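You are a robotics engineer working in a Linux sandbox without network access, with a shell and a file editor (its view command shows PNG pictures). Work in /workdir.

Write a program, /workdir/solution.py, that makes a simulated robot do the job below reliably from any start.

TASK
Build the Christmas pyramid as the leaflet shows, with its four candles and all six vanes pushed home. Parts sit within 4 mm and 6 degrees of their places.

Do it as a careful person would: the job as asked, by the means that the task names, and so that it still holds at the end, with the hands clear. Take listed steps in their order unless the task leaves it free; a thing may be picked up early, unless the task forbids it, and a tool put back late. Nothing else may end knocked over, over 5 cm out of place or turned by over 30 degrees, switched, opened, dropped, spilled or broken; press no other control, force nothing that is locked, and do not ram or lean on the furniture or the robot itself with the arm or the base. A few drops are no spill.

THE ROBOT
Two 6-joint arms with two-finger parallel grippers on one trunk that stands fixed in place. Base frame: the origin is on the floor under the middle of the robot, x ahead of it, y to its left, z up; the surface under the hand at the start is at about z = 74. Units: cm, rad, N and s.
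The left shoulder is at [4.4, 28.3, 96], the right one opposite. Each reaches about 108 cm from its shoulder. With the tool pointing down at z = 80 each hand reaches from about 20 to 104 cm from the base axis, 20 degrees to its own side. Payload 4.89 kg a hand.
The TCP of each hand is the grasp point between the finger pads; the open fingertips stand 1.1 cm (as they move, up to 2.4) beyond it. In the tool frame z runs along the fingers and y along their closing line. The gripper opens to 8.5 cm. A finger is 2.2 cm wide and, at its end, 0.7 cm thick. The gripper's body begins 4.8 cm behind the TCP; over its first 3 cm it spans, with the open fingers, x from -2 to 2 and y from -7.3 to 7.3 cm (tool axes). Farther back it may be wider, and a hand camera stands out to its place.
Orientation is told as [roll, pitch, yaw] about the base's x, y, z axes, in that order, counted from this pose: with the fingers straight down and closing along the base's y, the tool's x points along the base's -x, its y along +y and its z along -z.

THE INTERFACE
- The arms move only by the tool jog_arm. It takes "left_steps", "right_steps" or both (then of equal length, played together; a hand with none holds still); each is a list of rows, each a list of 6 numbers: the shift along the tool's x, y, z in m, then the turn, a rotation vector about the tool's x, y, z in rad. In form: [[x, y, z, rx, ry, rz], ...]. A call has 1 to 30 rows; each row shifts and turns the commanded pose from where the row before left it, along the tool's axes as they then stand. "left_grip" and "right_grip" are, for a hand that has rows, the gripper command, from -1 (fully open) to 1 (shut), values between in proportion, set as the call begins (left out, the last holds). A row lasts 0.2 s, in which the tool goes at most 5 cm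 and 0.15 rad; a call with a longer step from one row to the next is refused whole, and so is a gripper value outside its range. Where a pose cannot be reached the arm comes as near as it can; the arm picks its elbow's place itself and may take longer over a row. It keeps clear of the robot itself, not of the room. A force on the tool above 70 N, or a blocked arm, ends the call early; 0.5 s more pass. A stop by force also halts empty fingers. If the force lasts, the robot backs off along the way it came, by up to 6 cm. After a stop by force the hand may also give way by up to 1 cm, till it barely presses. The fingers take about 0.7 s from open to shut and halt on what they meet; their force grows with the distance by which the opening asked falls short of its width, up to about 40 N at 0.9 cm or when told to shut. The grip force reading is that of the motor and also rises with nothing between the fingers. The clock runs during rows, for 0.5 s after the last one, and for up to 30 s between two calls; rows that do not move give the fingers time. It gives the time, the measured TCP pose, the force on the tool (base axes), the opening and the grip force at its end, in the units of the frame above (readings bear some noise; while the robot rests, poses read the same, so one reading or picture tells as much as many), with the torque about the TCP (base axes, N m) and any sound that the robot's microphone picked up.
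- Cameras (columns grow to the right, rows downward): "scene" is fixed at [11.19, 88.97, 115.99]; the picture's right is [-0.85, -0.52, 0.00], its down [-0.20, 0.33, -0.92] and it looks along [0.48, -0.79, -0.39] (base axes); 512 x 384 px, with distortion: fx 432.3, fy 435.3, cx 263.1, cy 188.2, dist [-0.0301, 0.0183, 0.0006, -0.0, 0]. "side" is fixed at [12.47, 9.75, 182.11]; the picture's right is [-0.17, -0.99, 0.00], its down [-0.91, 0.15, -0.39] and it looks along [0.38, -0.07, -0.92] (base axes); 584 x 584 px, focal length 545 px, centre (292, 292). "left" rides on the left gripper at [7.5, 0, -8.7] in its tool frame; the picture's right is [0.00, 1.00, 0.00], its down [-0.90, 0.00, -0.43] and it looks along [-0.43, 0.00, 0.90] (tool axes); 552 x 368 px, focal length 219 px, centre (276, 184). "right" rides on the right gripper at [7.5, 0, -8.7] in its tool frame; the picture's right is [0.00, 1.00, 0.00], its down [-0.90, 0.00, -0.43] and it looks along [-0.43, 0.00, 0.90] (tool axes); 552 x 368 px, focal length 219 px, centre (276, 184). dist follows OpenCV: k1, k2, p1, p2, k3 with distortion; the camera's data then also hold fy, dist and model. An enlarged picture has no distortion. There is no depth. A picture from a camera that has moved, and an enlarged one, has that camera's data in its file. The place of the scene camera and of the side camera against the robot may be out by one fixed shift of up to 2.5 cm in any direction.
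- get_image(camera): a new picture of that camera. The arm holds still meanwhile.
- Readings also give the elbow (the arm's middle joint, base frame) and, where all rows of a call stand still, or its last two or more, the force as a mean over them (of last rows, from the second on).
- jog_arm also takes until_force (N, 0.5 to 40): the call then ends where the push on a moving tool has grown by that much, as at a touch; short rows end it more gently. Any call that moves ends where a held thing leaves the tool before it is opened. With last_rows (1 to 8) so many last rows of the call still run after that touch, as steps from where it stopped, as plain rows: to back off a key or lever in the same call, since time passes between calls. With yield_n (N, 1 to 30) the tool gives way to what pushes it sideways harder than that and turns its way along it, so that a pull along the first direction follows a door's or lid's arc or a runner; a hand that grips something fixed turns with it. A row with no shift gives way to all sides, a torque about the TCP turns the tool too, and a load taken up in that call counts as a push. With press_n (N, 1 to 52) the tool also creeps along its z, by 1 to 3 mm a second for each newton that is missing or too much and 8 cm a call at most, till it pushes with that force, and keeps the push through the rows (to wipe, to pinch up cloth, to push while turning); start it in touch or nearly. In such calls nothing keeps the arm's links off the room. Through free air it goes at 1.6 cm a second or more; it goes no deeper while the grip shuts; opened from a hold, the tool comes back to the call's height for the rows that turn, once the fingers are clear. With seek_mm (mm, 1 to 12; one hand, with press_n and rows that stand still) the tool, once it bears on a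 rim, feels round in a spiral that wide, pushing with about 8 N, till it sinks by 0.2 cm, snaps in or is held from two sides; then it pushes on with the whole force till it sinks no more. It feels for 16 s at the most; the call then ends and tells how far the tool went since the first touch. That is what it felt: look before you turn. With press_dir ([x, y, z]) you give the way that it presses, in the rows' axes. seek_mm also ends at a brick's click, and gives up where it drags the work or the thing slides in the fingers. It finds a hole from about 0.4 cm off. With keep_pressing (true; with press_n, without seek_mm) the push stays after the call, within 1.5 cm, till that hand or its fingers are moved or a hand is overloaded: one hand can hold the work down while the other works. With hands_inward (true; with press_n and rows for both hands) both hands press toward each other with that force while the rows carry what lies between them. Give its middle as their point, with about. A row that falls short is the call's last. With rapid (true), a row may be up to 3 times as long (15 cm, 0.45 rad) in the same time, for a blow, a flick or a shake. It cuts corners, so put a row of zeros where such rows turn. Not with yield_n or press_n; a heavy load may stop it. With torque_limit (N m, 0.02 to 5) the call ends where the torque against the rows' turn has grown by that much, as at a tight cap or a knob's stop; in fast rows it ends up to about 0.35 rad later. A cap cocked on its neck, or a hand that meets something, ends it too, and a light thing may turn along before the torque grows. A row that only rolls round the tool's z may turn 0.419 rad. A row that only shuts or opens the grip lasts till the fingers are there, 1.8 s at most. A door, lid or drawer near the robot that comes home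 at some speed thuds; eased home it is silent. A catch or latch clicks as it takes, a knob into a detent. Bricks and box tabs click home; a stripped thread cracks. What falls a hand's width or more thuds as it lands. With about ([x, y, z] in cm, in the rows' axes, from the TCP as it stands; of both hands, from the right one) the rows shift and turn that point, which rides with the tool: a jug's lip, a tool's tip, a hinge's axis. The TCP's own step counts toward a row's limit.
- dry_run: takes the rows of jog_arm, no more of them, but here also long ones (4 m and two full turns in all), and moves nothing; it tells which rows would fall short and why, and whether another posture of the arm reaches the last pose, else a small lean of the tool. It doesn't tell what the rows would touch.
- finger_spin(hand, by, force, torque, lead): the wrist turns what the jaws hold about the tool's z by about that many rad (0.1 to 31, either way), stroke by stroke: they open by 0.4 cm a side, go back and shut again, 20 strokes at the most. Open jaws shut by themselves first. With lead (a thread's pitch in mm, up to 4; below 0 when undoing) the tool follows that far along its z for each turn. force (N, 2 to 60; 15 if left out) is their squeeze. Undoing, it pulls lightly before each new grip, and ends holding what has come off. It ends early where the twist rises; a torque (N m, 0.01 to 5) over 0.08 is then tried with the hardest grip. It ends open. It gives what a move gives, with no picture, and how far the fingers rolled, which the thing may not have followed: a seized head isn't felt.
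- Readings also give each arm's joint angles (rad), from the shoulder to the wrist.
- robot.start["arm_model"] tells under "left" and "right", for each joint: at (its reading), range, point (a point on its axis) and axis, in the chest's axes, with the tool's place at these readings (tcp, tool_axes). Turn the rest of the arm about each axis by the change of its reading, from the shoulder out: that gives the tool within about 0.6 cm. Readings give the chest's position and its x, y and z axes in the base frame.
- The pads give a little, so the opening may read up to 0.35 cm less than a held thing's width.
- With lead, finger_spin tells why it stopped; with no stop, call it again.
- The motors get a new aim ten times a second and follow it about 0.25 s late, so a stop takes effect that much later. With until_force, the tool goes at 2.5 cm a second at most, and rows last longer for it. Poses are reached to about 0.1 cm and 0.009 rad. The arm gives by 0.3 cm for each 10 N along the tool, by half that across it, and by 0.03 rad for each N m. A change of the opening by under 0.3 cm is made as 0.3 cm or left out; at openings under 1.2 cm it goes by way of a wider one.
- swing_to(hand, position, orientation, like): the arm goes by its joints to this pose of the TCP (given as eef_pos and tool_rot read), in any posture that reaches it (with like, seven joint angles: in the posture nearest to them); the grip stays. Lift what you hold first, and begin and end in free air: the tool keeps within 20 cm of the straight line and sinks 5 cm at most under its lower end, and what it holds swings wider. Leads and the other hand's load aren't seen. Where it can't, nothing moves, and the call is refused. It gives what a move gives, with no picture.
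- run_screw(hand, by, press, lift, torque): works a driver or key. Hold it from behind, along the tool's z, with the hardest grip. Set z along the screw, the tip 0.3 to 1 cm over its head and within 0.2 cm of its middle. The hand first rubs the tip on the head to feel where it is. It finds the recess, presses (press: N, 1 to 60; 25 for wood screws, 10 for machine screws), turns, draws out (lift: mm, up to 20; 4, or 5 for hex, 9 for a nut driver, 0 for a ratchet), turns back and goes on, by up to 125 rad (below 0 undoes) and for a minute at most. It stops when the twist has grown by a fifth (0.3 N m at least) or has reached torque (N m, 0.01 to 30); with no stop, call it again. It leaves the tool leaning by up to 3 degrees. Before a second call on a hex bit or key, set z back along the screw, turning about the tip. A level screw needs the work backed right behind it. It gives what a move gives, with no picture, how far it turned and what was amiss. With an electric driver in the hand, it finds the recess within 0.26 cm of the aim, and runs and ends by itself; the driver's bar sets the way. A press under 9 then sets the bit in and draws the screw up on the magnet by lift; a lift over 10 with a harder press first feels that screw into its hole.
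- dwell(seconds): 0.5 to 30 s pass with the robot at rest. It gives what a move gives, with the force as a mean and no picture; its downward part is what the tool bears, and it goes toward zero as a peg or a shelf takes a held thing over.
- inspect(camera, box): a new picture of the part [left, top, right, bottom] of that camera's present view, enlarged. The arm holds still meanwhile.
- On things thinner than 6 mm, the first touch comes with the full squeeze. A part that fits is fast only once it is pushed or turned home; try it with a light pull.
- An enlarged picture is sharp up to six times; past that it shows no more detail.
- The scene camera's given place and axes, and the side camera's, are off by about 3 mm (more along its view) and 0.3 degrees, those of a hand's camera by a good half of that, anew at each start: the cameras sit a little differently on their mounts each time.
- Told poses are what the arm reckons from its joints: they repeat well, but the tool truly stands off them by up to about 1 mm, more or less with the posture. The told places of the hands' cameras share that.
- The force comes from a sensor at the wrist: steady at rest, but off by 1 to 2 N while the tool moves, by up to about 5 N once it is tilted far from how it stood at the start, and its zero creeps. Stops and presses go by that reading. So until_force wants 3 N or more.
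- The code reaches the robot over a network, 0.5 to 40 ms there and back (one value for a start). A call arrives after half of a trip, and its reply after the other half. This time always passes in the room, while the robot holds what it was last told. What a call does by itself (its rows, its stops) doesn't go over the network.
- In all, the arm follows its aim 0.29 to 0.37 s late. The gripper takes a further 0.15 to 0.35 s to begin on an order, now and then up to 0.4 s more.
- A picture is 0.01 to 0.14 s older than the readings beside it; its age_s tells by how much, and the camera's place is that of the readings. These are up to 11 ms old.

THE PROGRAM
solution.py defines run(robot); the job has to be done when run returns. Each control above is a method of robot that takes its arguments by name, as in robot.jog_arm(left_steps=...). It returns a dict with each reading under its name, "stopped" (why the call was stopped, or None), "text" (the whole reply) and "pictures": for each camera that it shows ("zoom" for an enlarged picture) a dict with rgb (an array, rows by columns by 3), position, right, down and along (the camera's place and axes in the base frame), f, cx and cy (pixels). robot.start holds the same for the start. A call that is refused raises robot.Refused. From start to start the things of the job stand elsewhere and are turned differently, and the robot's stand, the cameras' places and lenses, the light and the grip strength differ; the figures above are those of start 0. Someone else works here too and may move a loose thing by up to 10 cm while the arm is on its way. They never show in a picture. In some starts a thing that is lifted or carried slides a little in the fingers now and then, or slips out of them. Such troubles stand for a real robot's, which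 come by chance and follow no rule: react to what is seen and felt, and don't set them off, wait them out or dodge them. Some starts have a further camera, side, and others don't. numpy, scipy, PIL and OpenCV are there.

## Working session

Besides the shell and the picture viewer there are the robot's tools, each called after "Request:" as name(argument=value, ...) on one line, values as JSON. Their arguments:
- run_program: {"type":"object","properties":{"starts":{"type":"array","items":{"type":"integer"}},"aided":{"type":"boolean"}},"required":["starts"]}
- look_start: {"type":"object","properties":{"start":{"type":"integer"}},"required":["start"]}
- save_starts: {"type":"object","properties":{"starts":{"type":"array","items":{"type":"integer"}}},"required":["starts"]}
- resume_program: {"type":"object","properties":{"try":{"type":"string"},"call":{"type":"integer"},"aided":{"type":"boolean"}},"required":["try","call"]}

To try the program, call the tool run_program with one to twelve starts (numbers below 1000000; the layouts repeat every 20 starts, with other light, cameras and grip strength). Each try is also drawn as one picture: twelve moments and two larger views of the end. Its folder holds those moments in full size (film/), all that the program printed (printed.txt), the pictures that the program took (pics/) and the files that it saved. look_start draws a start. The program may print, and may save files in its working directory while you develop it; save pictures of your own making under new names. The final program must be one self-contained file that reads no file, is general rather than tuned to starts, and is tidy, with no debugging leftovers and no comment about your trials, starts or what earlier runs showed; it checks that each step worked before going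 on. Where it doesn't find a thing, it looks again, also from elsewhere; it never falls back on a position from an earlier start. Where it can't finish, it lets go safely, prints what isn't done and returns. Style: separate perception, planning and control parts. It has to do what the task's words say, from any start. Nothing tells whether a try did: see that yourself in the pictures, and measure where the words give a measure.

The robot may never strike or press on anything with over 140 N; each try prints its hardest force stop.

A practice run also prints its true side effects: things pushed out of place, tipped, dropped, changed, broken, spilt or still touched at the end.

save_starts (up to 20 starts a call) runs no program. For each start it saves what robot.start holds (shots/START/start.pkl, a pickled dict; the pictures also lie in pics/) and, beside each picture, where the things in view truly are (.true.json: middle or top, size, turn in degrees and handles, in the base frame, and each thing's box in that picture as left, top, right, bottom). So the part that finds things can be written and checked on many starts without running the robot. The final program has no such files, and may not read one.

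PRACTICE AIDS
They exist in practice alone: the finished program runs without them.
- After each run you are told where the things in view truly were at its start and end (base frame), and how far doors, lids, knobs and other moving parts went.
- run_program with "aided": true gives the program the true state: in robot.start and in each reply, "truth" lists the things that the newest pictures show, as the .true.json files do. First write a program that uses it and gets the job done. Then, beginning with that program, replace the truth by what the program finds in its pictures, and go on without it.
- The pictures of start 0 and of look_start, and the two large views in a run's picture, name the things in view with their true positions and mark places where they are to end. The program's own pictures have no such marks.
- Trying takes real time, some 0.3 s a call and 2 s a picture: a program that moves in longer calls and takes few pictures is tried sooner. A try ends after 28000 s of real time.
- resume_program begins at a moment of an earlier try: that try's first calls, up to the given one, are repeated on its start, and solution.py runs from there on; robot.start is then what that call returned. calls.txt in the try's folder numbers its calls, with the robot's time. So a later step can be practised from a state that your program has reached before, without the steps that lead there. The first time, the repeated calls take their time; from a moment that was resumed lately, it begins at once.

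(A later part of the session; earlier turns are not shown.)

```bash
cd /workdir && cat src/a_geom.py src/b_shape.py src/c_parts.py
```

```text
"""Builds the Christmas pyramid with two arms, in the order of its leaflet.

The file has five parts: geometry, solid models, perception, planning and control.
Lengths are in cm, angles in rad and forces in N; poses are 4 x 4 matrices.
"""
import collections
import functools
import itertools

import cv2
import numpy as np
from scipy.sparse.csgraph import dijkstra
from scipy.spatial import ConvexHull, cKDTree
from scipy.spatial.distance import cdist
from scipy.spatial.transform import Rotation

# ======================================================================================
# Geometry
# ======================================================================================

X, Y, Z = np.eye(3)
deg = np.radians


def unit(v):
    v = np.asarray(v, float)
    return v / np.maximum(np.linalg.norm(v, axis=-1, keepdims=True), 1e-12)


def turn(vector):
    """The rotation matrix of a rotation vector."""
    return cv2.Rodrigues(np.asarray(vector, float))[0]


def turn_vector(R):
    return Rotation.from_matrix(R).as_rotvec()


def pose(place=(0, 0, 0), R=None):
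    T = np.eye(4)
    T[:3, 3] = place
    if R is not None:
        T[:3, :3] = R
    return T


def spin(axis, angle):
    return pose(R=turn(np.asarray(axis, float) * angle))


def inverse(T):
    return pose(-T[:3, :3].T @ T[:3, 3], T[:3, :3].T)


def rigid(T):
    """The pose without the skew that rounding errors build up."""
    left, _, right = np.linalg.svd(T[:3, :3])
    return pose(T[:3, 3], left @ right)


def carry(T, points):
    """Points given in the frame T, in the frame that T is given in."""
    return np.asarray(points, float) @ T[:3, :3].T + T[:3, 3]


def shifted(T, offset):
    """The pose moved by an offset along the outer frame's axes."""
    return pose(offset) @ T


def heading(v):
    return np.arctan2(v[1], v[0])


def level(angle):
    return np.array([np.cos(angle), np.sin(angle), 0.0])


def circle(count):
    """That many level directions, evenly spaced."""
    angles = np.linspace(0, 2 * np.pi, count, endpoint=False)
    return np.column_stack([np.cos(angles), np.sin(angles), np.zeros(count)])


def thinned(points, spacing):
    """Indices that keep one point in each cell of a grid."""
    return np.unique(np.round(points / spacing), axis=0, return_index=True)[1]


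def wrap(angle, period=2 * np.pi):
    return (angle + period / 2) % period - period / 2


def angle_between(a, b):
    return np.arctan2(np.linalg.norm(np.cross(a, b)), np.dot(a, b))


def shortest_turn(a, b):
    """The smallest rotation that takes direction a to direction b."""
    axis = np.cross(unit(a), unit(b))
    if np.linalg.norm(axis) < 1e-9:
        axis = np.cross(a, X if abs(unit(a)[0]) < 0.9 else Y)
    return turn(unit(axis) * angle_between(a, b))


def frame_from(place, z, y):
    """A pose with that z axis and its y axis as near to y as can be."""
    z = unit(z)
    x = unit(np.cross(y, z))
    return pose(place, np.column_stack([x, np.cross(z, x), z]))


def apart(A, B):
    """Distance and angle between two poses."""
    return (np.linalg.norm(A[:3, 3] - B[:3, 3]),
            np.linalg.norm(turn_vector(A[:3, :3].T @ B[:3, :3])))


def between(A, B, share):
    """The pose that share of the straight way from A to B."""
    way = turn_vector(A[:3, :3].T @ B[:3, :3])
    return pose(A[:3, 3] + share * (B[:3, 3] - A[:3, 3]), A[:3, :3] @ turn(share * way))


# ======================================================================================
# Solid models
# ======================================================================================

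SKIN = 0.012  # solids are this much smaller than their edges, so as not to hide them


class Shape:
    """Cones about upright axes and convex hulls, with the edges and colours that they show."""

    def __init__(self, grain=0.5):
        self.grain = grain              # spacing of the surface points
        self.cones = np.zeros((0, 6))   # x, y, z0, z1, r0, r1
        self.hulls = []                 # rows of outward plane equations
        self.rims = []                  # x, y, z, r, normals (r, z) of the two faces that meet
        self.lines = []                 # both ends, normals of the two faces that meet
        self.points = np.zeros((0, 3))  # spread over the surface
        self.normals = np.zeros((0, 3))
        self.paints = np.zeros(0, int)

    def _cover(self, paint, points, normals):
        self.points = np.vstack([self.points, points])
        self.normals = np.vstack([self.normals, np.broadcast_to(normals, np.shape(points))])
        self.paints = np.append(self.paints, np.full(len(points), paint))

    def _steps(self, length):
        return int(np.ceil(length / self.grain))

    def turned(self, paint, profile, at=(0, 0), solid=True):
        """Adds a solid of revolution; the profile lists (radius, z) upward.

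        One that is not solid only takes up room: it shows no edges and hides nothing.
        """
        ring = np.array([(0, profile[0][1]), *profile, (0, profile[-1][1])], float)
        steps = np.diff(ring, axis=0)
        normals = unit(np.column_stack([steps[:, 1], -steps[:, 0]]))
        for start, step, (nr, nz) in zip(ring, steps, normals):
            for share in np.linspace(0, 1, self._steps(np.linalg.norm(step)), endpoint=False):
                r, z = start + share * step
                out = circle(max(1, self._steps(2 * np.pi * r)))
                self._cover(paint, (*at, z) + r * out, nr * out + nz * Z)
        if not solid:
            return self
        for (r0, z0), (r1, z1) in zip(profile, profile[1:]):
            if z1 > z0:
                self.cones = np.vstack([self.cones, [*at, z0, z1, r0, r1]])
        for (r, z), below, above in zip(profile, normals, normals[1:]):
            if r > 0.02:
                self.rims.append((*at, z, r, *below, *above))
        return self

    def bore(self, radius, z, at=(0, 0), facing=1):
        """Adds the rim of a hole in a level face."""
        self.rims.append((*at, z, radius, 0, facing, -1, 0))
        return self

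    def hull(self, paint, vertices):
        """Adds the convex solid that those points span."""
        vertices = np.asarray(vertices, float)
        mesh = ConvexHull(vertices)
        self.hulls.append(np.unique(np.round(mesh.equations, 6), axis=0))
        for face, (corners, neighbours) in enumerate(zip(mesh.simplices, mesh.neighbors)):
            one, triangle = mesh.equations[face, :3], vertices[corners]
            count = self._steps(np.linalg.norm(triangle - np.roll(triangle, 1, axis=0), axis=1).max())
            i, j = np.triu_indices(count + 1)
            points = np.column_stack([i, j - i, count - j]) @ triangle / count
            self._cover(paint, points[thinned(points, self.grain)], one)
            for k, other in enumerate(neighbours):
                two = mesh.equations[other, :3]
                if other > face and one @ two < 0.9999:
                    self.lines.append((*vertices[np.delete(corners, k)], one, two))
        return self

    def box(self, paint, x, y, z):
        return self.hull(paint, list(itertools.product(x, y, z)))

    def opening(self, corners, normal):
        """Adds the outline of a hole in a face."""
        for a, b in zip(corners, np.roll(corners, -1, axis=0)):
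            self.lines.append((a, b, unit(normal), unit(np.mean(corners, axis=0) - (a + b) / 2)))
        return self

    def contour(self, eye, step):
        """Points and directions of the edges as seen from eye, and which of them bound the shape."""
        points, tangents, outer = [], [], []

        def segment(a, b, is_outer):
            count = max(1, int(round(np.linalg.norm(b - a) / step)))
            points.append(a + np.outer((np.arange(count) + 0.5) / count, b - a))
            tangents.append(np.tile(unit(b - a), (count, 1)))
            outer.append(np.full(count, is_outer))

        for x, y, z0, z1, r0, r1 in self.cones:
            aside = eye[:2] - (x, y)
            cosine = (r0 + (r1 - r0) * (eye[2] - z0) / (z1 - z0)) / max(np.hypot(*aside), 1e-6)
            if abs(cosine) < 1:
                for sign in (-1, 1):
                    out = level(heading(aside) + sign * np.arccos(cosine))
                    segment((x, y, z0) + r0 * out, (x, y, z1) + r1 * out, True)
        for x, y, z, r, ar, az, br, bz in self.rims:
            out = circle(max(10, int(2 * np.pi * r / step)))
            ring = (x, y, z) + r * out
            radial, rise = np.sum((eye - ring) * out, axis=1), eye[2] - z
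            first, second = ar * radial + az * rise > 0, br * radial + bz * rise > 0
            keep = (first != second) | (first & second & (ar * br + az * bz < 0.6))
            points.append(ring[keep])
            tangents.append(out[keep][:, [1, 0, 2]] * (-1, 1, 0))
            outer.append((first != second)[keep])
        for a, b, one, two in self.lines:
            first, second = (eye - a) @ one > 0, (eye - a) @ two > 0
            if first != second or (first and one @ two < 0.6):
                segment(a, b, first != second)
        return np.vstack(points), np.vstack(tangents), np.concatenate(outer)

    def hides(self, eye, points):
        """Which points lie in or behind the shape, as seen from eye."""
        rays = points - eye
        hidden = np.zeros(len(points), bool)
        if len(self.cones):
            x, y, z0, z1, r0, r1 = self.cones.T
            dx, dy = rays[:, :1], rays[:, 1:2]
            dz = np.where(np.abs(rays[:, 2:]) < 1e-9, 1e-9, rays[:, 2:])
            low, high = (z0 + SKIN - eye[2]) / dz, (z1 - SKIN - eye[2]) / dz
            enter, leave = np.maximum(np.minimum(low, high), 0), np.minimum(np.maximum(low, high), 1)
            slope = (r1 - r0) / (z1 - z0)
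            ex, ey, er = eye[0] - x, eye[1] - y, r0 + slope * (eye[2] - z0) - SKIN * np.hypot(1, slope)
            a = dx ** 2 + dy ** 2 - (slope * dz) ** 2
            b = ex * dx + ey * dy - er * slope * dz
            c = ex ** 2 + ey ** 2 - er ** 2
            nearest = np.clip(-b / np.where(np.abs(a) < 1e-9, 1e-9, a), enter, leave)
            inside = np.min([(a * t + 2 * b) * t + c for t in (enter, leave, nearest)], axis=0) < 0
            hidden |= np.any(inside & (enter < leave), axis=1)
        for planes in self.hulls:
            height = planes[:, :3] @ eye + planes[:, 3] + SKIN
            if height.max() < 0:    # the housing of the camera itself
                continue
            rate = rays @ planes[:, :3].T
            t = -height / np.where(np.abs(rate) < 1e-9, 1e-9, rate)
            enter = np.max(np.where(rate < -1e-9, t, 0), axis=1)
            leave = np.min(np.where(rate >= -1e-9, t, 1), axis=1)
            hidden |= np.maximum(enter, 0) < np.minimum(leave, 1)
        return hidden


TABLE, RACK, PLATE, DARK, PALE, RED, WHITE, GREEN, BRASS, BLACK, PAPER = range(11)   # paints
TABLE_TOP = 74.0

PLATE_TOP = 1.9
SEAT_FLOOR = 1.82
BEARING_TOP = 3.2
SOCKETS = [(-7.5, 0.0), (7.5, 0.0)]
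SOCKET_TOP = 3.38
CUPS = [(x, y) for x in (-6.0, 6.0) for y in (-6.8, 6.8)]
CUP_TOP = 3.18
LOWER_PEG = 1.8
PILLAR_SHOULDER = 11.71
PILLAR_TOP = 13.5
DISC_UNDERSIDE = 1.38
SHAFT_TOP = 16.7
BEAM_THICKNESS = 1.2
HUB_BORE = 2.32
TANG = 2.0
VANE_TIP = 9.4
VANE_RISE = deg(18)
VANE_PITCH = deg(27.7)
SLOT = pose((2.985, 0.0, 2.49)) @ spin(Y, -VANE_RISE)   # a slot's mouth on the hub; x points out of it


class Kind:
    """A sort of thing: its shape, its symmetry and the ways in which it can lie."""

    def __init__(self, name, shape, rests, twins=None, flat=False, propped=()):
        self.name, self.shape = name, shape
        self.rests = [unit(up) for up in rests]   # directions in the part that may point up
        self.propped = [*map(unit, propped)]      # and those that may if one end lies on something
        self.flat = flat                          # it only ever stands on the table itself
        self.floors = [0] if flat else [0, 0.7, 1.9]
        self.round = twins is None                # any turn about its z axis leaves it alike
        self.twins = twins or [np.eye(4)]         # else, the moves that do
        self.middle = (shape.points.min(axis=0) + shape.points.max(axis=0)) / 2
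        self.radius = np.linalg.norm(shape.points - self.middle, axis=1).max()


def turns(axis, count):
    return [spin(axis, 2 * np.pi * k / count) for k in range(count)]


def leaning(*degrees):
    return [turn(Y * deg(angle))[:, 2] for angle in degrees]


def base_kind():
    shape = Shape(0.7).turned(PLATE, [(11.6, 0), (11.6, 1.2), (11.2, PLATE_TOP)])
    shape.turned(BRASS, [(1.2, PLATE_TOP), (1.2, BEARING_TOP)]).bore(0.4, BEARING_TOP)
    for at in SOCKETS:
        shape.turned(PALE, [(1.5, PLATE_TOP), (1.5, SOCKET_TOP)], at).bore(0.7, SOCKET_TOP, at)
    for at in CUPS:
        shape.turned(BRASS, [(1.88, PLATE_TOP), (1.88, 2.0), (1.16, 2.0), (1.16, CUP_TOP)], at)
        shape.bore(0.715, CUP_TOP, at)
    return Kind("base", shape, [Z], turns(Z, 2), flat=True)


def turntable_kind():
    shape = Shape().turned(BRASS, [(0.2, 0), (0.3, 0.1), (0.3, DISC_UNDERSIDE)])
    shape.turned(WHITE, [(5.0, DISC_UNDERSIDE), (5.0, 2.03), (4.88, 2.15)])
    shape.turned(GREEN, [(4.6, 2.5), (4.3, 4.1), (3.4, 7.2), (2.2, 4.1)], solid=False)
    shape.turned(DARK, [(0.78, 2.15), (0.78, 10.58)])
    shape.turned(BRASS, [(0.3, 10.58), (0.3, SHAFT_TOP - 0.12), (0.18, SHAFT_TOP)])
    return Kind("turntable", shape, leaning(0, 17, 108))


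def pillar_kind():
    shape = Shape().turned(DARK, [
        (0.56, 0), (0.68, 0.12), (0.68, LOWER_PEG), (1.07, LOWER_PEG), (1.07, 2.54), (0.86, 2.94),
        (1.03, 4.2), (1.03, 9.4), (0.84, 10.45), (1.07, 10.8), (1.07, PILLAR_SHOULDER),
        (0.487, PILLAR_SHOULDER), (0.487, 13.31), (0.3, PILLAR_TOP)])
    return Kind("pillar", shape, leaning(0, 90), propped=leaning(78, 102))


def candle_kind():
    shape = Shape().turned(RED, [(0.586, 0), (0.686, 0.1), (0.686, 6.59), (0.195, 7.4)])
    return Kind("candle", shape, leaning(0, 90), propped=leaning(66, 114))


def beam_kind():
    half = BEAM_THICKNESS / 2
    shape = Shape().box(PALE, (-9.5, 9.5), (-1.4, 1.4), (-half, half))
    for side in (-1, 1):
        shape.bore(0.35, side * half, facing=side)
        for at in SOCKETS:
            shape.bore(0.54, side * half, at, side)
    return Kind("beam", shape, [Z, Y], [a @ b for a in turns(Z, 2) for b in turns(X, 2)])


def hub_kind():
    shape = Shape().turned(DARK, [(1.1, 0), (1.1, 1.0), (3.456, 1.0), (2.755, 3.18)])
    shape.turned(BRASS, [(0.745, 3.18), (0.745, 5.1), (0.49, 5.37)])
    mouth = [(3.07, -0.47, 2.143), (3.07, 0.47, 2.143), (2.88, 0.47, 2.731), (2.88, -0.47, 2.731)]
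    for twin in turns(Z, 6):
        shape.opening(carry(twin, mouth), carry(twin, (1, 0, 0.32)))
    return Kind("hub", shape, leaning(0, 23, 108, 136), turns(Z, 6))


def vane_kind():
    shape = Shape().box(PALE, (-TANG, 0), (-0.45, 0.45), (-0.27, 0.27))
    shape.box(PALE, (0, 2.97), (-0.6, 0.6), (-0.56, 0.56))
    outline = [(2.7, 1.4), (8.4, 2.42), (8.9, 2.28), (9.25, 1.96), (VANE_TIP, 1.5)]
    blade = [(x, y, z) for x, half in outline for y in (-half, half) for z in (-0.115, 0.115)]
    shape.hull(PALE, carry(spin(X, VANE_PITCH), blade))
    ups = [turn(X * VANE_PITCH) @ up for up in leaning(-6, -24, 12)]
    return Kind("vane", shape, ups[:1], turns(X, 2), propped=ups[1:])


def candle_rack_kind():
    shape = Shape(0.8).box(RACK, (-9.25, 9.25), (-12.5, 12.5), (0, 1.9))
    return Kind("candle rack", shape, [Z], turns(Z, 2), flat=True)


def vane_rack_kind():
    shape = Shape(0.7).box(RACK, (-18.4, 9.6), (-5.0, 5.0), (0, 0.8))
    section = [(0, 0.8), (2.63, 0.8), (2.63, 2.26), (2.14, 3.64), (0, 2.96)]
    for side in (-1, 1):
        shape.hull(RACK, [(x, side * y, z) for x in (-9, 9) for y, z in section])
    shape.turned(BRASS, [(0.25, 0.8), (0.25, 2.9)], (-14.4, 0))
    return Kind("vane rack", shape, [Z], [np.eye(4)], flat=True)


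def leaflet_kind():
    board = [(x + thick, y, z) for x, z in ((0, 0), (14.7, 26.4)) for y in (-21.2, 21.2) for thick in (0, 0.3)]
    shape = Shape(1.2).hull(PAPER, board)
    return Kind("leaflet", shape, [Z], [np.eye(4)], flat=True)


BASE, TURNTABLE, PILLAR, CANDLE = base_kind(), turntable_kind(), pillar_kind(), candle_kind()
BEAM, HUB, VANE = beam_kind(), hub_kind(), vane_kind()
CANDLE_RACK, VANE_RACK, LEAFLET = candle_rack_kind(), vane_rack_kind(), leaflet_kind()

RACKED = {  # for the parts that come in a rack: its kind, and their places in it, whichever way round it stands
    CANDLE: (CANDLE_RACK, [side @ pose((-6.8, y, 0.6)) for side in turns(Z, 2) for y in (-9.6, -3.4, 2.8, 9.0)]),
    PILLAR: (CANDLE_RACK, [side @ pose((6.3, y, 0.6)) for side in turns(Z, 2) for y in (-9.45, -3.0)]),
    VANE: (VANE_RACK, [side @ pose((x, 2.42, 2.87)) @ spin(Z, np.pi / 2) @ spin(Y, -deg(16.7))
                       for side in turns(Z, 2) for x in (-7.2, 0, 7.2)])}

OPEN = 8.5
FINGER_THICKNESS = 0.67


def fingertip(width):
    """How far the fingertips stand beyond the TCP at that opening."""
    return np.sqrt(5.7 ** 2 - (width / 2 - 0.62) ** 2) - 3.22


def gripper_boxes(width):
    """Low and high corners of the boxes that hold the hand's +y half, in the tool frame."""
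    inner, tip = width / 2, fingertip(width)
    return np.array([
        [(-1.1, inner, tip - 3.74), (1.1, inner + FINGER_THICKNESS, tip)],
        [(-0.75, inner, -4.8), (0.75, inner + 1.4, tip - 0.7)],
        [(-1.4, inner, -4.8), (1.4, inner + 3.0, tip - 3.8)],
        [(-2.0, inner, -4.8), (2.0, inner + 4.3, tip - 5.6)],
        [(-2.0, -7.0, -7.8), (2.0, 7.0, -4.8)],
        [(-4.3, -6.5, -11.0), (4.3, 6.5, -7.8)],
        [(-4.3, -4.3, -20.0), (4.3, 4.3, -11.0)],
        [(4.3, -2.2, -12.5), (9.3, 2.2, -7.3)]])


@functools.lru_cache(maxsize=None)
def gripper_kind(width):
    """The hand at that opening."""
    shape = Shape(1.0)
    for low, high in gripper_boxes(width):
        for side in (1, -1) if low[1] >= 0 else (1,):
            shape.box(BLACK, (low[0], high[0]), (side * low[1], side * high[1]), (low[2], high[2]))
    return Kind("hand", shape, [], [np.eye(4)])


def pads_kind(width):
    """The finger pads alone, with their rounded tips."""
    shape = Shape(1.0)
    outline = [(1.1, 3.74), (1.1, 0.42), (1.04, 0.21), (0.89, 0.06), (0.68, 0)]
    for side in (1, -1):
        shape.hull(BLACK, [(sign * x, side * (width / 2 + y), fingertip(width) - back)
                           for x, back in outline for sign in (1, -1) for y in (0, FINGER_THICKNESS)])
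    return Kind("pads", shape, [], [np.eye(4)])


class Link:
    """A frame that hangs on another one, or else on the room."""

    def __init__(self, offset, parent=None):
        self.offset, self.parent = offset, parent

    @property
    def pose(self):
        return self.offset if self.parent is None else self.parent.pose @ self.offset

    def place(self, T):
        self.offset = rigid(T if self.parent is None else inverse(self.parent.pose) @ T)

    def hang_on(self, parent):
        T, self.parent = self.pose, parent
        self.place(T)

    def chain(self):
        return [self] + (self.parent.chain() if self.parent else [])


class Thing(Link):
    """A thing of some kind, where it is believed to be."""

    def __init__(self, kind, offset, parent=None):
        super().__init__(offset, parent)
        self.kind = kind

    @property
    def middle(self):
        return carry(self.pose, self.kind.middle)

    @property
    def points(self):
        return carry(self.pose, self.kind.shape.points)

    def hides(self, eye, points):
        """Which points lie in or behind the thing, as seen from eye."""
        back = inverse(self.pose)
        eye, points = carry(back, eye), carry(back, points)
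        aside = np.cross(unit(points - eye), self.kind.middle - eye)
        hidden = np.sum(aside ** 2, axis=1) < self.kind.radius ** 2
        if hidden.any():
            hidden[hidden] = self.kind.shape.hides(eye, points[hidden])
        return hidden


class Seat(Link):
    """The place of a part in the pyramid; a part that sits there hangs on it."""

    def __init__(self, kind, offset, parent, depth, hosts=(), aside=0.0, press=2.5, play=(0.03, 0.008)):
        super().__init__(offset, parent)
        self.kind, self.part, self.nominal = kind, None, offset
        self.depth = depth      # how far out the part has to be to come free
        self.hosts = hosts      # the seats of the parts that take this one, if it isn't the base that does
        self.aside = aside      # how far aside the part has to be for the hand's camera to see past it
        self.press = press      # the push that shows it to be home
        self.play = play        # how far it may shift and tilt once it is there
        self.way = X if kind is VANE else Z

    @property
    def outward(self):
        return self.pose[:3, :3] @ self.way

    @property
    def mouth(self):
        return self.pose[:3, 3] + (0 if self.kind is VANE else self.depth) * self.outward

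    def reset(self):
        """Back to the drawing, but for the turn about its axis."""
        turned = inverse(self.nominal) @ self.offset
        self.offset = self.nominal @ spin(Z, heading(turned[:3, 0]) if self.kind is HUB else 0)

    def take(self, part):
        self.part, part.parent, part.offset = part, self, np.eye(4)


def leaflet(base):
    """The seats in the order in which the leaflet fills them; opposite vanes follow each other, for balance."""
    turntable = Seat(TURNTABLE, pose((0, 0, SEAT_FLOOR)), base, BEARING_TOP - SEAT_FLOOR, play=(0.05, 0.015))
    pillars = [Seat(PILLAR, pose((*at, SEAT_FLOOR)), base, SOCKET_TOP - SEAT_FLOOR) for at in SOCKETS]
    candles = [Seat(CANDLE, pose((*at, SEAT_FLOOR)), base, CUP_TOP - SEAT_FLOOR, press=8.0) for at in CUPS]
    beam = Seat(BEAM, pose((0, 0, SEAT_FLOOR + PILLAR_SHOULDER + BEAM_THICKNESS / 2)), base,
                SHAFT_TOP - PILLAR_SHOULDER, [turntable, *pillars], aside=3.5)
    hub = Seat(HUB, pose((0, 0, SHAFT_TOP - HUB_BORE)), turntable, HUB_BORE, [turntable, beam], aside=5.5,
               play=(0.1, 0.025))
    vanes = [Seat(VANE, HUB.twins[k] @ SLOT, hub, TANG, [hub], press=1.0, play=(0.05, 0.04))
             for k in (0, 3, 1, 4, 2, 5)]
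    return [turntable, *pillars, *candles, beam, hub, *vanes]
```

```bash
cd /workdir && cat src/d_fit.py src/e_find.py
```

```text
# ======================================================================================
# Perception: fitting the models to the edges in pictures
# ======================================================================================

FAINT = 1.5         # edges weaker than this are grain
PIXEL_NOISE = 1.5
DIRECTIONS = 8      # edges are sorted into so many directions


class View:
    """A picture from a hand's camera, with where the hands stood for it."""

    def __init__(self, picture, tool, mount, hands):
        self.tool, self.mount, self.hands = Link(tool), mount, hands
        self.rgb = np.asarray(picture["rgb"])
        self.size = np.array(self.rgb.shape[1::-1])
        self.focal, self.centre = picture["f"], np.array([picture["cx"], picture["cy"]]) - 0.5
        lab = cv2.cvtColor(self.rgb.astype(np.float32) / 255, cv2.COLOR_RGB2Lab)
        self.lab = cv2.GaussianBlur(lab, (0, 0), 0.8)
        self.chances = None

    @property
    def pose(self):
        return self.tool.offset @ self.mount.offset

    @property
    def eye(self):
        return self.pose[:3, 3]

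    def project(self, points):
        local = carry(inverse(self.pose), points)
        return self.centre + self.focal * local[..., :2] / np.maximum(local[..., 2:], 1e-3)

    def within(self, pixels, border=3):
        return np.all((pixels > border) & (pixels < self.size - 1 - border), axis=-1)

    def scale(self, point):
        """Pixels to the cm at that point."""
        return self.focal / np.linalg.norm(point - self.eye)

    def sees(self, points, things):
        seen = self.within(self.project(points))
        for thing in [*self.hands, *things]:
            seen[seen] = ~thing.hides(self.eye, points[seen])
        return seen

    def edge_distance(self):
        """For each direction of an edge, how far each pixel lies from such an edge."""
        du, dv = (cv2.Sobel(self.lab, cv2.CV_32F, *order, scale=1 / 8) for order in ((1, 0), (0, 1)))
        uu, uv, vv = (cv2.GaussianBlur(np.sum(a * b, axis=2), (0, 0), 0.8)
                      for a, b in ((du, du), (du, dv), (dv, dv)))
        angle, strength = np.arctan2(2 * uv, uu - vv) / 2, np.sqrt(np.hypot(uu - vv, 2 * uv))
        ridge = cv2.Canny((20 * strength * np.cos(angle)).astype(np.int16),
                          (20 * strength * np.sin(angle)).astype(np.int16), 20 * FAINT, 30 * FAINT, L2gradient=True)
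        maps = []
        for k in range(DIRECTIONS):
            alike = np.abs(wrap(angle - k * np.pi / DIRECTIONS, np.pi)) < np.pi / DIRECTIONS
            maps.append(cv2.distanceTransform(np.uint8(~alike | (ridge == 0)), cv2.DIST_L2, 3))
        return np.array(maps)

    def lookup(self, maps, layers, pixels):
        u, v = np.moveaxis(np.clip(np.rint(pixels), 0, self.size - 1).astype(int), -1, 0)
        return maps[layers, v, u]

    def edges_near(self, pixels, normals, window):
        """For each pixel, how far along its normal the likeliest edge lies, and its strength."""
        steps = np.arange(-window - 1.5, window + 1.6, 0.5)
        line = pixels[:, None] + normals[:, None] * steps[:, None]
        along = normals[:, None, ::-1] * (-1, 1)
        profile = sum(cv2.remap(self.lab, (line + aside * along).astype(np.float32), None,
                                cv2.INTER_LINEAR, borderMode=cv2.BORDER_REPLICATE)
                      for aside in (-1.5, 0, 1.5)) / 3
        slope = np.linalg.norm(profile[:, 2:] - profile[:, :-2], axis=2)
        before, here, after, steps = slope[:, :-2], slope[:, 1:-1], slope[:, 2:], steps[2:-2]
        merit = (here >= before) * (here > after) * here / (here + 3) * np.exp(-1.4 * (steps / window) ** 2)
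        best = np.arange(len(pixels)), merit.argmax(axis=1)
        bend = np.minimum(before[best] - 2 * here[best] + after[best], -1e-6)
        offset = steps[best[1]] + 0.5 * np.clip(0.5 * (before[best] - after[best]) / bend, -1, 1)
        return offset, np.where(merit[best] > 0, here[best], 0)


class Outline:
    """The edges of a thing that a view should show, in the thing's own frame."""

    def __init__(self, view, thing, things, spacing):
        self.view, self.thing = view, thing
        eye = carry(inverse(thing.pose), view.eye)
        points, tangents, outer = thing.kind.shape.contour(eye, spacing / view.scale(thing.middle))
        seen = view.sees(carry(thing.pose, points), {thing, *things})
        self.points, self.tangents, self.outer = points[seen], tangents[seen], outer[seen]

    def __len__(self):
        return len(self.points)

    def in_picture(self):
        """The points in the room, their pixels and the edges' normals there."""
        T = self.thing.pose
        points = carry(T, self.points)
        pixels = self.view.project(points)
        along = unit(self.view.project(carry(T, self.points + 0.01 * self.tangents)) - pixels)
        return points, pixels, along[:, ::-1] * (-1, 1)

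    def nearness(self, tolerance, pixels=None):
        """How many of the points have a like edge within that many pixels, the nearer ones counting more."""
        _, own, normals = self.in_picture()
        layers = np.rint(np.arctan2(normals[:, 1], normals[:, 0]) * DIRECTIONS / np.pi).astype(int) % DIRECTIONS
        distance = self.view.lookup(self.view.edge_distance, layers, own if pixels is None else pixels)
        return np.sum(np.maximum(0, 1 - distance / max(tolerance, 2.0)), axis=-1)


def outlines(views, shown, things, spacing=4.0):
    """What the views should show of some things; one that hangs on a view's tool is in that view alone."""
    tools = [view.tool for view in views]
    found = (Outline(view, thing, things, spacing) for view in views for thing in shown
             if thing.parent is view.tool or thing.parent not in tools)
    return [outline for outline in found if len(outline) > 3]


class Slack:
    """How far a link may be from where it is believed: three shifts and three turns of a frame."""

    def __init__(self, link, shifts, twists, frame=None):
        self.link, self.start = link, link.offset
        self.spread = np.maximum(np.r_[np.ones(3) * shifts, np.ones(3) * twists], 1e-5)
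        self.pivot = np.eye(4) if frame is None else inverse(link.pose) @ frame
        self.taken = np.zeros(6)

    def take(self, amounts):
        self.taken = amounts
        self.link.offset = rigid(self.start @ self.pivot @ pose(amounts[:3], turn(amounts[3:])) @ inverse(self.pivot))

    def acts_on(self, outline):
        """The frame in which the link moves the outline against its camera, and the sign."""
        view = outline.view
        if self.link is view.mount:
            return view.pose @ self.pivot, -1
        sign = (self.link in outline.thing.chain()) - (self.link is view.tool)
        return self.link.pose @ self.pivot, sign


def fit(views, shown, slacks, things, windows=(5, 4, 3, 2.5, 2, 2)):
    """Moves the links within their slack till the models' edges lie on those in the pictures."""
    stiffness = np.concatenate([slack.spread for slack in slacks]) ** -2.0
    for index, window in enumerate(windows):
        if index % 3 == 0:
            drawn = outlines(views, shown, things)
        taken = np.concatenate([slack.taken for slack in slacks])
        matrix, pull = np.diag(stiffness), -stiffness * taken
        for outline in drawn:
            view = outline.view
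            points, pixels, normals = outline.in_picture()
            offset, strength = view.edges_near(pixels, normals, window)
            weight = (strength > FAINT) * strength / (strength + 3) / PIXEL_NOISE ** 2
            weight *= np.clip(1 - (offset / (1.1 * window)) ** 2, 0, 1) ** 2
            depth = (points - view.eye) @ view.pose[:3, 2]
            gradient = np.column_stack([view.focal * normals, -np.sum(normals * (pixels - view.centre), axis=1)])
            gradient = gradient @ view.pose[:3, :3].T / depth[:, None]
            jacobian = np.zeros((len(points), len(taken)))
            for k, slack in enumerate(slacks):
                frame, sign = slack.acts_on(outline)
                if sign:
                    lever = np.cross(points - frame[:3, 3], gradient)
                    jacobian[:, 6 * k:6 * k + 6] = sign * np.hstack([gradient @ frame[:3, :3], lever @ frame[:3, :3]])
            matrix += jacobian.T @ (jacobian * weight[:, None])
            pull += jacobian.T @ (weight * offset)
        for slack, amounts in zip(slacks, (taken + np.linalg.solve(matrix, pull)).reshape(-1, 6)):
            slack.take(amounts)


def scan(views, shown, slack, things, rounds=4, tries=600):
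    """Tries many places within one slack and moves its link to the one where most edges agree."""
    drawn = outlines(views, shown, things, spacing=7.0)
    swings = [moved_pixels(outline, slack, np.diag(slack.spread)) - outline.in_picture()[1] for outline in drawn]
    reach = max([np.abs(swing).mean(axis=1).max() for swing in swings], default=0)
    dice = np.random.default_rng(0)
    seeds, spread = slack.taken[None], slack.spread
    for _ in range(rounds):
        moves = np.vstack([seeds, seeds[dice.integers(len(seeds), size=tries)] + spread * dice.normal(size=(tries, 6))])
        near = sum(outline.nearness(0.5 * reach, moved_pixels(outline, slack, moves - slack.taken))
                   for outline in drawn)
        score = near / (1 + sum(map(len, drawn))) - 0.004 * np.sum((moves / slack.spread) ** 2, axis=1)
        seeds, spread, reach = moves[np.argsort(-score)[:12]], spread * 0.45, reach * 0.45
    slack.take(seeds[0])


def moved_pixels(outline, slack, amounts):
    """Where the outline's points would appear for each row of further small moves of the link."""
    frame, sign = slack.acts_on(outline)
    points = carry(outline.thing.pose, outline.points) - frame[:3, 3]
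    turned = Rotation.from_rotvec(sign * amounts[:, 3:] @ frame[:3, :3].T).as_matrix()
    places = frame[:3, 3] + sign * amounts[:, :3] @ frame[:3, :3].T
    return outline.view.project(points @ turned.transpose(0, 2, 1) + places[:, None])


def edge_support(views, thing, things):
    """The share of the thing's visible silhouette that has an edge right under it."""
    hits = []
    for outline in outlines(views, [thing], things):
        _, pixels, normals = outline.in_picture()
        offset, strength = outline.view.edges_near(pixels, normals, 3.0)
        tolerance = max(0.9, 0.035 * outline.view.scale(thing.middle))
        hits.extend(((np.abs(offset) < tolerance) & (strength > FAINT))[outline.outer])
    return np.sum(hits) / (len(hits) + 2)


# ======================================================================================
# Perception: finding things by their colours
# ======================================================================================

# Each paint's log(R/G), log(G/B) and log brightness against the table's, then their spreads.
PAINTS = np.array([
    (0.00, 0.00, 0.00, 0.035, 0.035, 0.35),    # TABLE
    (0.21, 0.23, 0.10, 0.035, 0.045, 0.40),    # RACK
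    (0.49, 0.39, -0.14, 0.045, 0.06, 0.25),    # PLATE
    (0.44, 0.32, -0.45, 0.075, 0.08, 0.28),    # DARK
    (0.34, 0.48, 0.20, 0.050, 0.09, 0.35),     # PALE
    (1.10, 0.17, -0.30, 0.330, 0.11, 0.40),    # RED
    (0.12, 0.115, 0.40, 0.04, 0.04, 0.35),    # WHITE
    (-0.28, 0.50, -0.45, 0.120, 0.14, 0.35),   # GREEN
    (0.45, 0.92, -0.30, 0.120, 0.28, 0.45),    # BRASS
    (0.15, 0.15, -0.85, 0.080, 0.08, 0.28),    # BLACK
    (0.165, 0.18, 0.62, 0.03, 0.035, 0.22),    # PAPER
], np.float32)
KINDRED = {DARK: PLATE, PLATE: DARK, WHITE: PAPER, PAPER: WHITE}   # paints that shade makes alike
CELL = 0.5
WORK_AREA = np.array([(12.0, -72.0), (105.0, 78.0)])


def tones(view):
    r, g, b = np.moveaxis(np.log(cv2.GaussianBlur(view.rgb.astype(np.float32), (0, 0), 0.9) + 8), 2, 0)
    return np.dstack([r - g, g - b, (r + g + b) / 3])


def table_tone(views):
    """The commonest colour over the middle of the work area, as one camera shows it."""
    spots = np.array(list(itertools.product(np.arange(40, 80, 1.5), np.arange(-45, 55, 1.5), [TABLE_TOP])))
    found = np.vstack([view.lookup(tones(view)[None], 0, view.project(spots[view.sees(spots, [])])) for view in views])
    sample = found[::len(found) // 400 + 1]
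    alike = np.linalg.norm(found[:, None, :2] - sample[:, :2], axis=2) < 0.04
    return np.median(found[alike[:, alike.sum(axis=0).argmax()]], axis=0)


def paint_chances(view):
    """For each paint, how likely each pixel shows it."""
    if view.chances is None:
        tone = tones(view) - view.mount.table_tone
        likely = np.array([(1 + np.sum(((tone - paint[:3]) / paint[3:]) ** 2, axis=2) / 8) ** -5 for paint in PAINTS])
        view.chances = likely / (likely.sum(axis=0) + 0.004)
    return view.chances


def colour_support(views, thing, things):
    """How much of the thing's visible surface has one of its own colours."""
    shape, hits = thing.kind.shape, []
    paints = np.unique([*shape.paints, *(KINDRED.get(paint, paint) for paint in set(shape.paints))])
    pick = np.flatnonzero(shape.paints != GREEN)[::len(shape.points) // 300 + 1]
    points, normals = thing.points[pick], shape.normals[pick] @ thing.pose[:3, :3].T
    for view in views:
        facing = points[np.sum(unit(view.eye - points) * normals, axis=1) > 0.4]
        pixels = view.project(facing[view.sees(facing, {thing, *things})])
        hits.extend(view.lookup(paint_chances(view), paints[:, None], pixels).sum(axis=0))
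    return np.sum(hits) / (len(hits) + 1)


def support(views, thing, things):
    """From 0 to 1, how well the pictures bear out that the thing is there."""
    return edge_support(views, thing, things) * min(1.0, colour_support(views, thing, things) / 0.6)


class Evidence:
    """What colour the views give to each cell of the space over the table."""

    def __init__(self, views, things):
        self.views, self.layers = views, {}
        self.size = tuple(int(n) for n in (WORK_AREA[1] - WORK_AREA[0]) / CELL)
        self.weights = [self._unexplained(view, things) for view in views]
        blue = np.uint8(self.layer(TABLE, 0) > 0.5)
        patches = cv2.findContours(cv2.morphologyEx(blue, cv2.MORPH_OPEN, np.ones((7, 7))),
                                   cv2.RETR_EXTERNAL, cv2.CHAIN_APPROX_SIMPLE)[0]
        self.on_table = np.zeros_like(blue)
        if patches:
            largest = max(map(cv2.contourArea, patches))
            outline = np.vstack([patch for patch in patches if cv2.contourArea(patch) > 0.15 * largest])
            cv2.fillConvexPoly(self.on_table, cv2.convexHull(outline), 1)
        self.inland = CELL * cv2.distanceTransform(np.pad(self.on_table, 1), cv2.DIST_L2, 3)[1:-1, 1:-1]
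        self.on_table = cv2.dilate(self.on_table, np.ones((9, 9)))

    def is_on_table(self, points, margin):
        """Whether all the points lie over the table, that far from its edges."""
        i, j = np.clip(np.rint((points[:, :2] - WORK_AREA[0]) / CELL).astype(int), 0, np.subtract(self.size, 1)).T
        return self.inland[j, i].min() > margin

    @staticmethod
    def _unexplained(view, things):
        """For each paint, the pixels that no known thing of that paint accounts for; then those not behind a hand."""
        free = np.ones((len(PAINTS) + 1, *view.size[::-1]), np.uint8)
        for thing in [*things, *view.hands]:
            points, paints = thing.points, thing.kind.shape.paints
            depth = (points - view.eye) @ view.pose[:3, 2]
            pixels = view.project(points)
            keep = (depth > 3) & view.within(pixels, -20)
            radii = np.ceil(0.6 * thing.kind.shape.grain * view.focal / depth[keep]).astype(int)
            for pixel, radius, paint in zip(np.rint(pixels[keep]).astype(int).tolist(), radii.tolist(), paints[keep]):
                cv2.circle(free[-1 if thing in view.hands else paint], pixel, radius, 0, -1)
        return free

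    def layer(self, paint, storey):
        """The mean chance of a paint over the views, in one level slice of cells."""
        if (paint, storey) not in self.layers:
            total, count = 0, 0
            for view, free in zip(self.views, self.weights):
                corner = (*WORK_AREA[0], TABLE_TOP + storey * CELL)
                lens = np.array([[view.focal, 0, view.centre[0]], [0, view.focal, view.centre[1]], [0, 0, 1]])
                to_pixels = lens @ view.pose[:3, :3].T @ np.column_stack([CELL * X, CELL * Y, corner - view.eye])
                both = np.dstack([paint_chances(view)[paint] * free[paint] * free[-1], free[-1]])
                both = cv2.warpPerspective(both, to_pixels, self.size, flags=cv2.INTER_LINEAR | cv2.WARP_INVERSE_MAP)
                total, count = total + both[..., 0], count + both[..., 1]
            self.layers[paint, storey] = (total + 0.05) / (count + 0.25)
        return self.layers[paint, storey]

    def _scores(self, points, paints, weights):
        """The weighted evidence for some coloured points, shifted to every cell of the table."""
        columns, rows = self.size
        score = np.zeros((rows, columns), np.float32)
        for (i, j, storey), paint, weight in zip(np.rint(points / CELL).astype(int).tolist(), paints, weights):
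            source = self.layer(paint, storey)[max(j, 0):rows + min(j, 0), max(i, 0):columns + min(i, 0)]
            score[max(-j, 0):rows + min(-j, 0), max(-i, 0):columns + min(-i, 0)] += np.float32(weight) * source
        return score * self.on_table

    def candidates(self, kind, count):
        """The likeliest poses of a thing of that kind, best first."""
        found = []
        for up in kind.rests + kind.propped:
            points, paints, weights, lowest = template(kind, up)
            for yaw, floor in itertools.product(yaws(kind, up), kind.floors):
                T = pose((0, 0, floor - lowest)) @ spin(Z, yaw)
                score = self._scores(carry(T, points), paints, weights)
                for _ in range(min(count, 5)):
                    _, best, _, cell = cv2.minMaxLoc(score)
                    place = (*(WORK_AREA[0] + CELL * np.array(cell)), TABLE_TOP)
                    found.append((best, shifted(T, place) @ pose(R=shortest_turn(up, Z)) @ pose(-kind.middle)))
                    cv2.circle(score, cell, int(3 / CELL), 0, -1)
        chosen = []
        for best, T in sorted(found, key=lambda item: -item[0]):
            if best > 0.15 and len(chosen) < count:
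                if all(pose_gap(kind, T, other) > max(1.1, 0.15 * kind.radius) for other in chosen):
                    chosen.append(T)
        return chosen


def yaws(kind, up):
    """The turns worth trying for a thing that lies with that side up."""
    upright = up[2] > 0.999
    if kind is LEAFLET:     # it faces its reader
        return deg(np.arange(-45, 46, 3))
    if upright and (kind.round or kind is HUB):
        return [0.0]
    period = np.pi if upright and len(kind.twins) > 1 else 2 * np.pi
    return np.linspace(0, period, int(period * min(kind.radius, 16) / 1.1), endpoint=False)


def template(kind, up):
    """Points in and round a thing that lies with that side up, about its middle, with their paints and weights."""
    shape, R = kind.shape, shortest_turn(up, Z)
    points, normals = (shape.points - kind.middle) @ R.T, shape.normals @ R.T
    lowest = points[:, 2].min()
    dice = np.random.default_rng(0)
    height = points[:, 2] - lowest if kind.flat else np.zeros(len(points))
    inside = np.flatnonzero((normals[:, 2] > -0.4) & (height < 7))
    share = np.bincount(shape.paints[inside])[shape.paints[inside]] ** -0.5
    inside = dice.choice(inside, 90, p=share / share.sum())
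    beside = points + (2.0 if kind.flat else 1.2) * unit(normals * (1, 1, 0))
    clear = (np.abs(normals[:, 2] - 0.2) < 0.6) & (height < 2) & (cKDTree(points).query(beside)[0] > 0.9)
    outside = dice.choice(np.flatnonzero(clear), 50)
    return (np.vstack([points[inside] - 0.25 * normals[inside], beside[outside]]),
            shape.paints[np.r_[inside, outside]], np.r_[np.full(90, 1 / 90), np.full(50, -0.7 / 50)], lowest)


def pose_gap(kind, A, B):
    """How far the points of a thing lie from each other in two poses, its symmetry aside."""
    points = kind.shape.points[::len(kind.shape.points) // 40]
    if kind.round:
        points = points * Z
    return min(np.linalg.norm(carry(A @ twin, points) - carry(B, points), axis=1).max() for twin in kind.twins)


def loose_slack(thing, shift):
    """The slack of a thing that lies about: one that lies flat only slides and turns."""
    twist = min(shift / thing.kind.radius, 0.3)
    frame = pose(thing.middle)
    if thing.kind.flat:
        return Slack(thing, (shift, shift, 0.1), (0, 0, twist), frame)
    return Slack(thing, (shift, shift, 0.6 * shift), twist, frame)


def settle_on(views, thing, things, shift):
    """Fits a thing that is about that far from where it is believed; gives the pictures' support."""
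    slack = loose_slack(thing, shift)
    scan(views, [thing], slack, things)
    fit(views, [thing], [slack], things)
    return support(views, thing, things)


def overlaps(thing, things):
    """Whether the thing would take up the room of another."""
    points = thing.points[::3]
    for other in things:
        if np.linalg.norm(other.middle - thing.middle) < other.kind.radius + thing.kind.radius:
            if np.mean(cKDTree(other.points).query(points)[0] < 0.6) > (0.3 if other.kind is thing.kind else 0.7):
                return True
    return False


BORNE_OUT, BARELY_SHOWN = 0.45, 0.3     # levels of support


def is_shown(views, thing, things):
    return sum(map(len, outlines(views, [thing], things))) > 60


def is_doubtful(views, thing, things):
    """Whether the views bear a thing out so poorly that it wants a closer look."""
    if thing.kind.flat or not is_shown(views, thing, things):
        return False
    return support(views, thing, things) < (BARELY_SHOWN if thing.parent else 0.62)


def is_absent(views, thing, things):
    return is_shown(views, thing, things) and support(views, thing, things) < 0.2


def is_still_there(views, thing, things):
    """Fits a thing anew about its known place; one that the views don't show is taken to have stayed."""
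    if not is_shown(views, thing, things):
        return True
    known = thing.offset
    if best_fit(views, thing, things, [loose_slack(thing, 0.3)]) > BORNE_OUT:
        return True
    thing.offset = known
    return False


def find_base(views, base, things):
    """Looks for the base, with what stands on it, all over the table; tells whether it was found."""
    best = (BORNE_OUT, base.offset)
    known, others = base.pose, [thing for thing in things if base not in thing.chain()]
    for T in Evidence(views, others).candidates(BASE, 10):
        base.place(min((T @ twin for twin in BASE.twins), key=lambda T: apart(T, known)[1]))
        best = max(best, (settle_on(views, base, things, 0.6), base.offset), key=lambda item: item[0])
    base.offset = best[1]
    return best[0] > BORNE_OUT


def search(views, kind, count, things):
    """Up to that many things of a kind that the views show, besides the known things."""
    found = []

    def try_places(places):
        tried = [Thing(kind, T) for T in places]
        scores = [settle_on(views, thing, things + found, 0.6) for thing in tried]
        for k in np.argsort(scores)[::-1]:
            if scores[k] > BORNE_OUT and len(found) < count and not overlaps(tried[k], things + found):
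                found.append(tried[k])

    rack, places = RACKED.get(kind, (None, []))
    try_places([thing.pose @ place for thing in things if thing.kind is rack for place in places])
    if len(found) < count:
        try_places(Evidence(views, things + found).candidates(kind, 5 * (count - len(found)) + 3))
    return found


# ======================================================================================
# Perception: measuring from close by
# ======================================================================================

def best_fit(views, thing, things, slacks):
    """Fits a thing within the narrowest of some slacks, unless a wider one explains the pictures better."""
    best = (-1.0, None)
    for slack in slacks:
        slack.link.offset = slack.start
        scan(views, [thing], slack, things)
        fit(views, [thing], [slack], things)
        borne = support(views, thing, things)
        if borne > best[0] + 0.04:
            best = (borne, slack.link.offset)
    slack.link.offset = best[1]
    return best[0]


def locate(views, thing, things):
    """Measures where a loose thing lies; gives the pictures' support.

    From afar a rod looks much the same end for end, and in its rack or on top of it, so these are tried too.
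    """
    slacks = [loose_slack(thing, shift) for shift in (0.25, 0.7, 1.6)]
    if thing.kind in (CANDLE, PILLAR):
        flip = pose(thing.kind.middle) @ spin(X, np.pi) @ pose(-thing.kind.middle)
        thing.offset = shifted(thing.pose, 1.6 * Z) if thing.pose[2, 2] > 0.9 else thing.pose @ flip
        slacks.append(loose_slack(thing, 0.7))
    return best_fit(views, thing, things, slacks)


def grip_slack(part, scale=1.0):
    """The slack of a held part, which can only slide and turn between the pads."""
    return Slack(part, (0.25 * scale, 0.04, 0.25 * scale), (0.015, 0.05 * scale, 0.015),
                 part.parent.pose @ pose((0, 0, 1)))


def seat_slack(seat, twist=0.0):
    shift, tilt = seat.play
    return Slack(seat, shift, (tilt, tilt, twist))


def base_slack(base):
    return Slack(base, (0.15, 0.15, 0.1), (0.002, 0.002, 0.01))


def set_flat(thing):
    thing.offset = pose((*thing.offset[:2, 3], TABLE_TOP)) @ spin(Z, heading(thing.offset[:3, 0]))


def keep_above_table(thing):
    thing.place(shifted(thing.pose, max(0.0, TABLE_TOP - thing.points[:, 2].min()) * Z))


def slot_contrast(views, hub, things):
    """How much darker than the wood beside them the hub's open slots look, summed over slots and views."""
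    spots = [(0, y, z) for y in (-0.6, 0.6, -0.36, 0, 0.36) for z in (-0.2, 0.05)]
    total = 0.0
    for view, twin in itertools.product(views, HUB.twins):
        mouth = hub.pose @ twin @ SLOT
        if unit(view.eye - mouth[:3, 3]) @ mouth[:3, 0] > 0.3:
            points = carry(mouth, spots)
            seen = view.sees(points, [thing for thing in things if thing is not hub]).reshape(5, 2).all(axis=1)
            light = view.lookup(view.lab[None, ..., 0], 0, view.project(points)).reshape(5, 2).mean(axis=1) + 2
            if seen[2:].all() and seen[:2].any():
                total += max(0.0, 1 - light[2:].mean() / light[:2][seen[:2]].min()) * seen[:2].mean()
    return total


def turn_rotor(views, seat, things, span):
    """Turns the hub's seat by up to so many degrees, till its vanes and its open slots fit the pictures."""
    vanes = [thing for thing in things if thing.kind is VANE and seat in thing.chain()]
    rotor = [thing for thing in things if seat in thing.chain()]

    def merit(angle, tolerance):
        seat.offset = start @ spin(Z, deg(angle))
        total = slot_contrast(views, seat.part, things) - 0.025 * min(abs(angle), 10)
        for vane in vanes:
            drawn = outlines(views, [vane], rotor, spacing=7.0)
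            near = sum(outline.nearness(tolerance * outline.view.scale(vane.middle)) for outline in drawn)
            total += near / (sum(map(len, drawn)) + 15)
        return total

    start = seat.offset
    coarse = max(np.arange(-span, span + 1, 3.0), key=lambda angle: merit(angle, 0.45))
    fine = max(coarse + np.arange(-2.0, 2.5), key=lambda angle: merit(angle, 0.3))
    seat.offset = start @ spin(Z, deg(fine))


def measure_seat(views, seat, base, things, part):
    """Fits the things that make up a seat, and a part in or near it, to the own and the other hand's view."""
    hosts, slacks = [host.part for host in seat.hosts], [seat_slack(host) for host in seat.hosts]
    if seat.kind is not VANE:
        hosts, slacks = [base, *hosts], [base_slack(base), *slacks]
    sway = Slack(views[1].tool, 0.1, 0.002)
    scan(views[:1], hosts, slacks[0], things)
    scan(views[1:], hosts, sway, things)
    for slack in slacks[1:]:
        scan(views, [slack.link.part], slack, things)
    if seat.kind is VANE:
        fit(views, hosts, [*slacks, sway], things, (8, 6, 4))
        turn_rotor(views, seat.parent, things, 30)
        slacks = [seat_slack(seat.parent, 0.03)]
    loose = Slack(part, 0.15, 0.04) if part.parent is seat else grip_slack(part)
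    scan(views, [part], loose, things)
    fit(views, hosts + [part], [*slacks, sway, loose], things, (8, 6, 4, 3, 2.5, 2, 2, 2))
    if seat.kind is HUB and part is seat.part:
        turn_rotor(views, seat, things, 30)
    return edge_support(views, hosts[0], things), edge_support(views, part, things)


def misfit(seat):
    """How far the seated part stands out of its seat, how far beside it, and its tilt."""
    offset = seat.part.offset
    out = offset[:3, 3] @ seat.way
    tilt = angle_between(offset[:3, :3] @ seat.way, seat.way)
    return out, np.linalg.norm(offset[:3, 3] - out * seat.way), tilt


def is_home(seat):
    out, beside, tilt = misfit(seat)
    return out < (0.17 if seat.kind is VANE else 0.28) and beside < 0.35 and tilt < deg(5.5)
```

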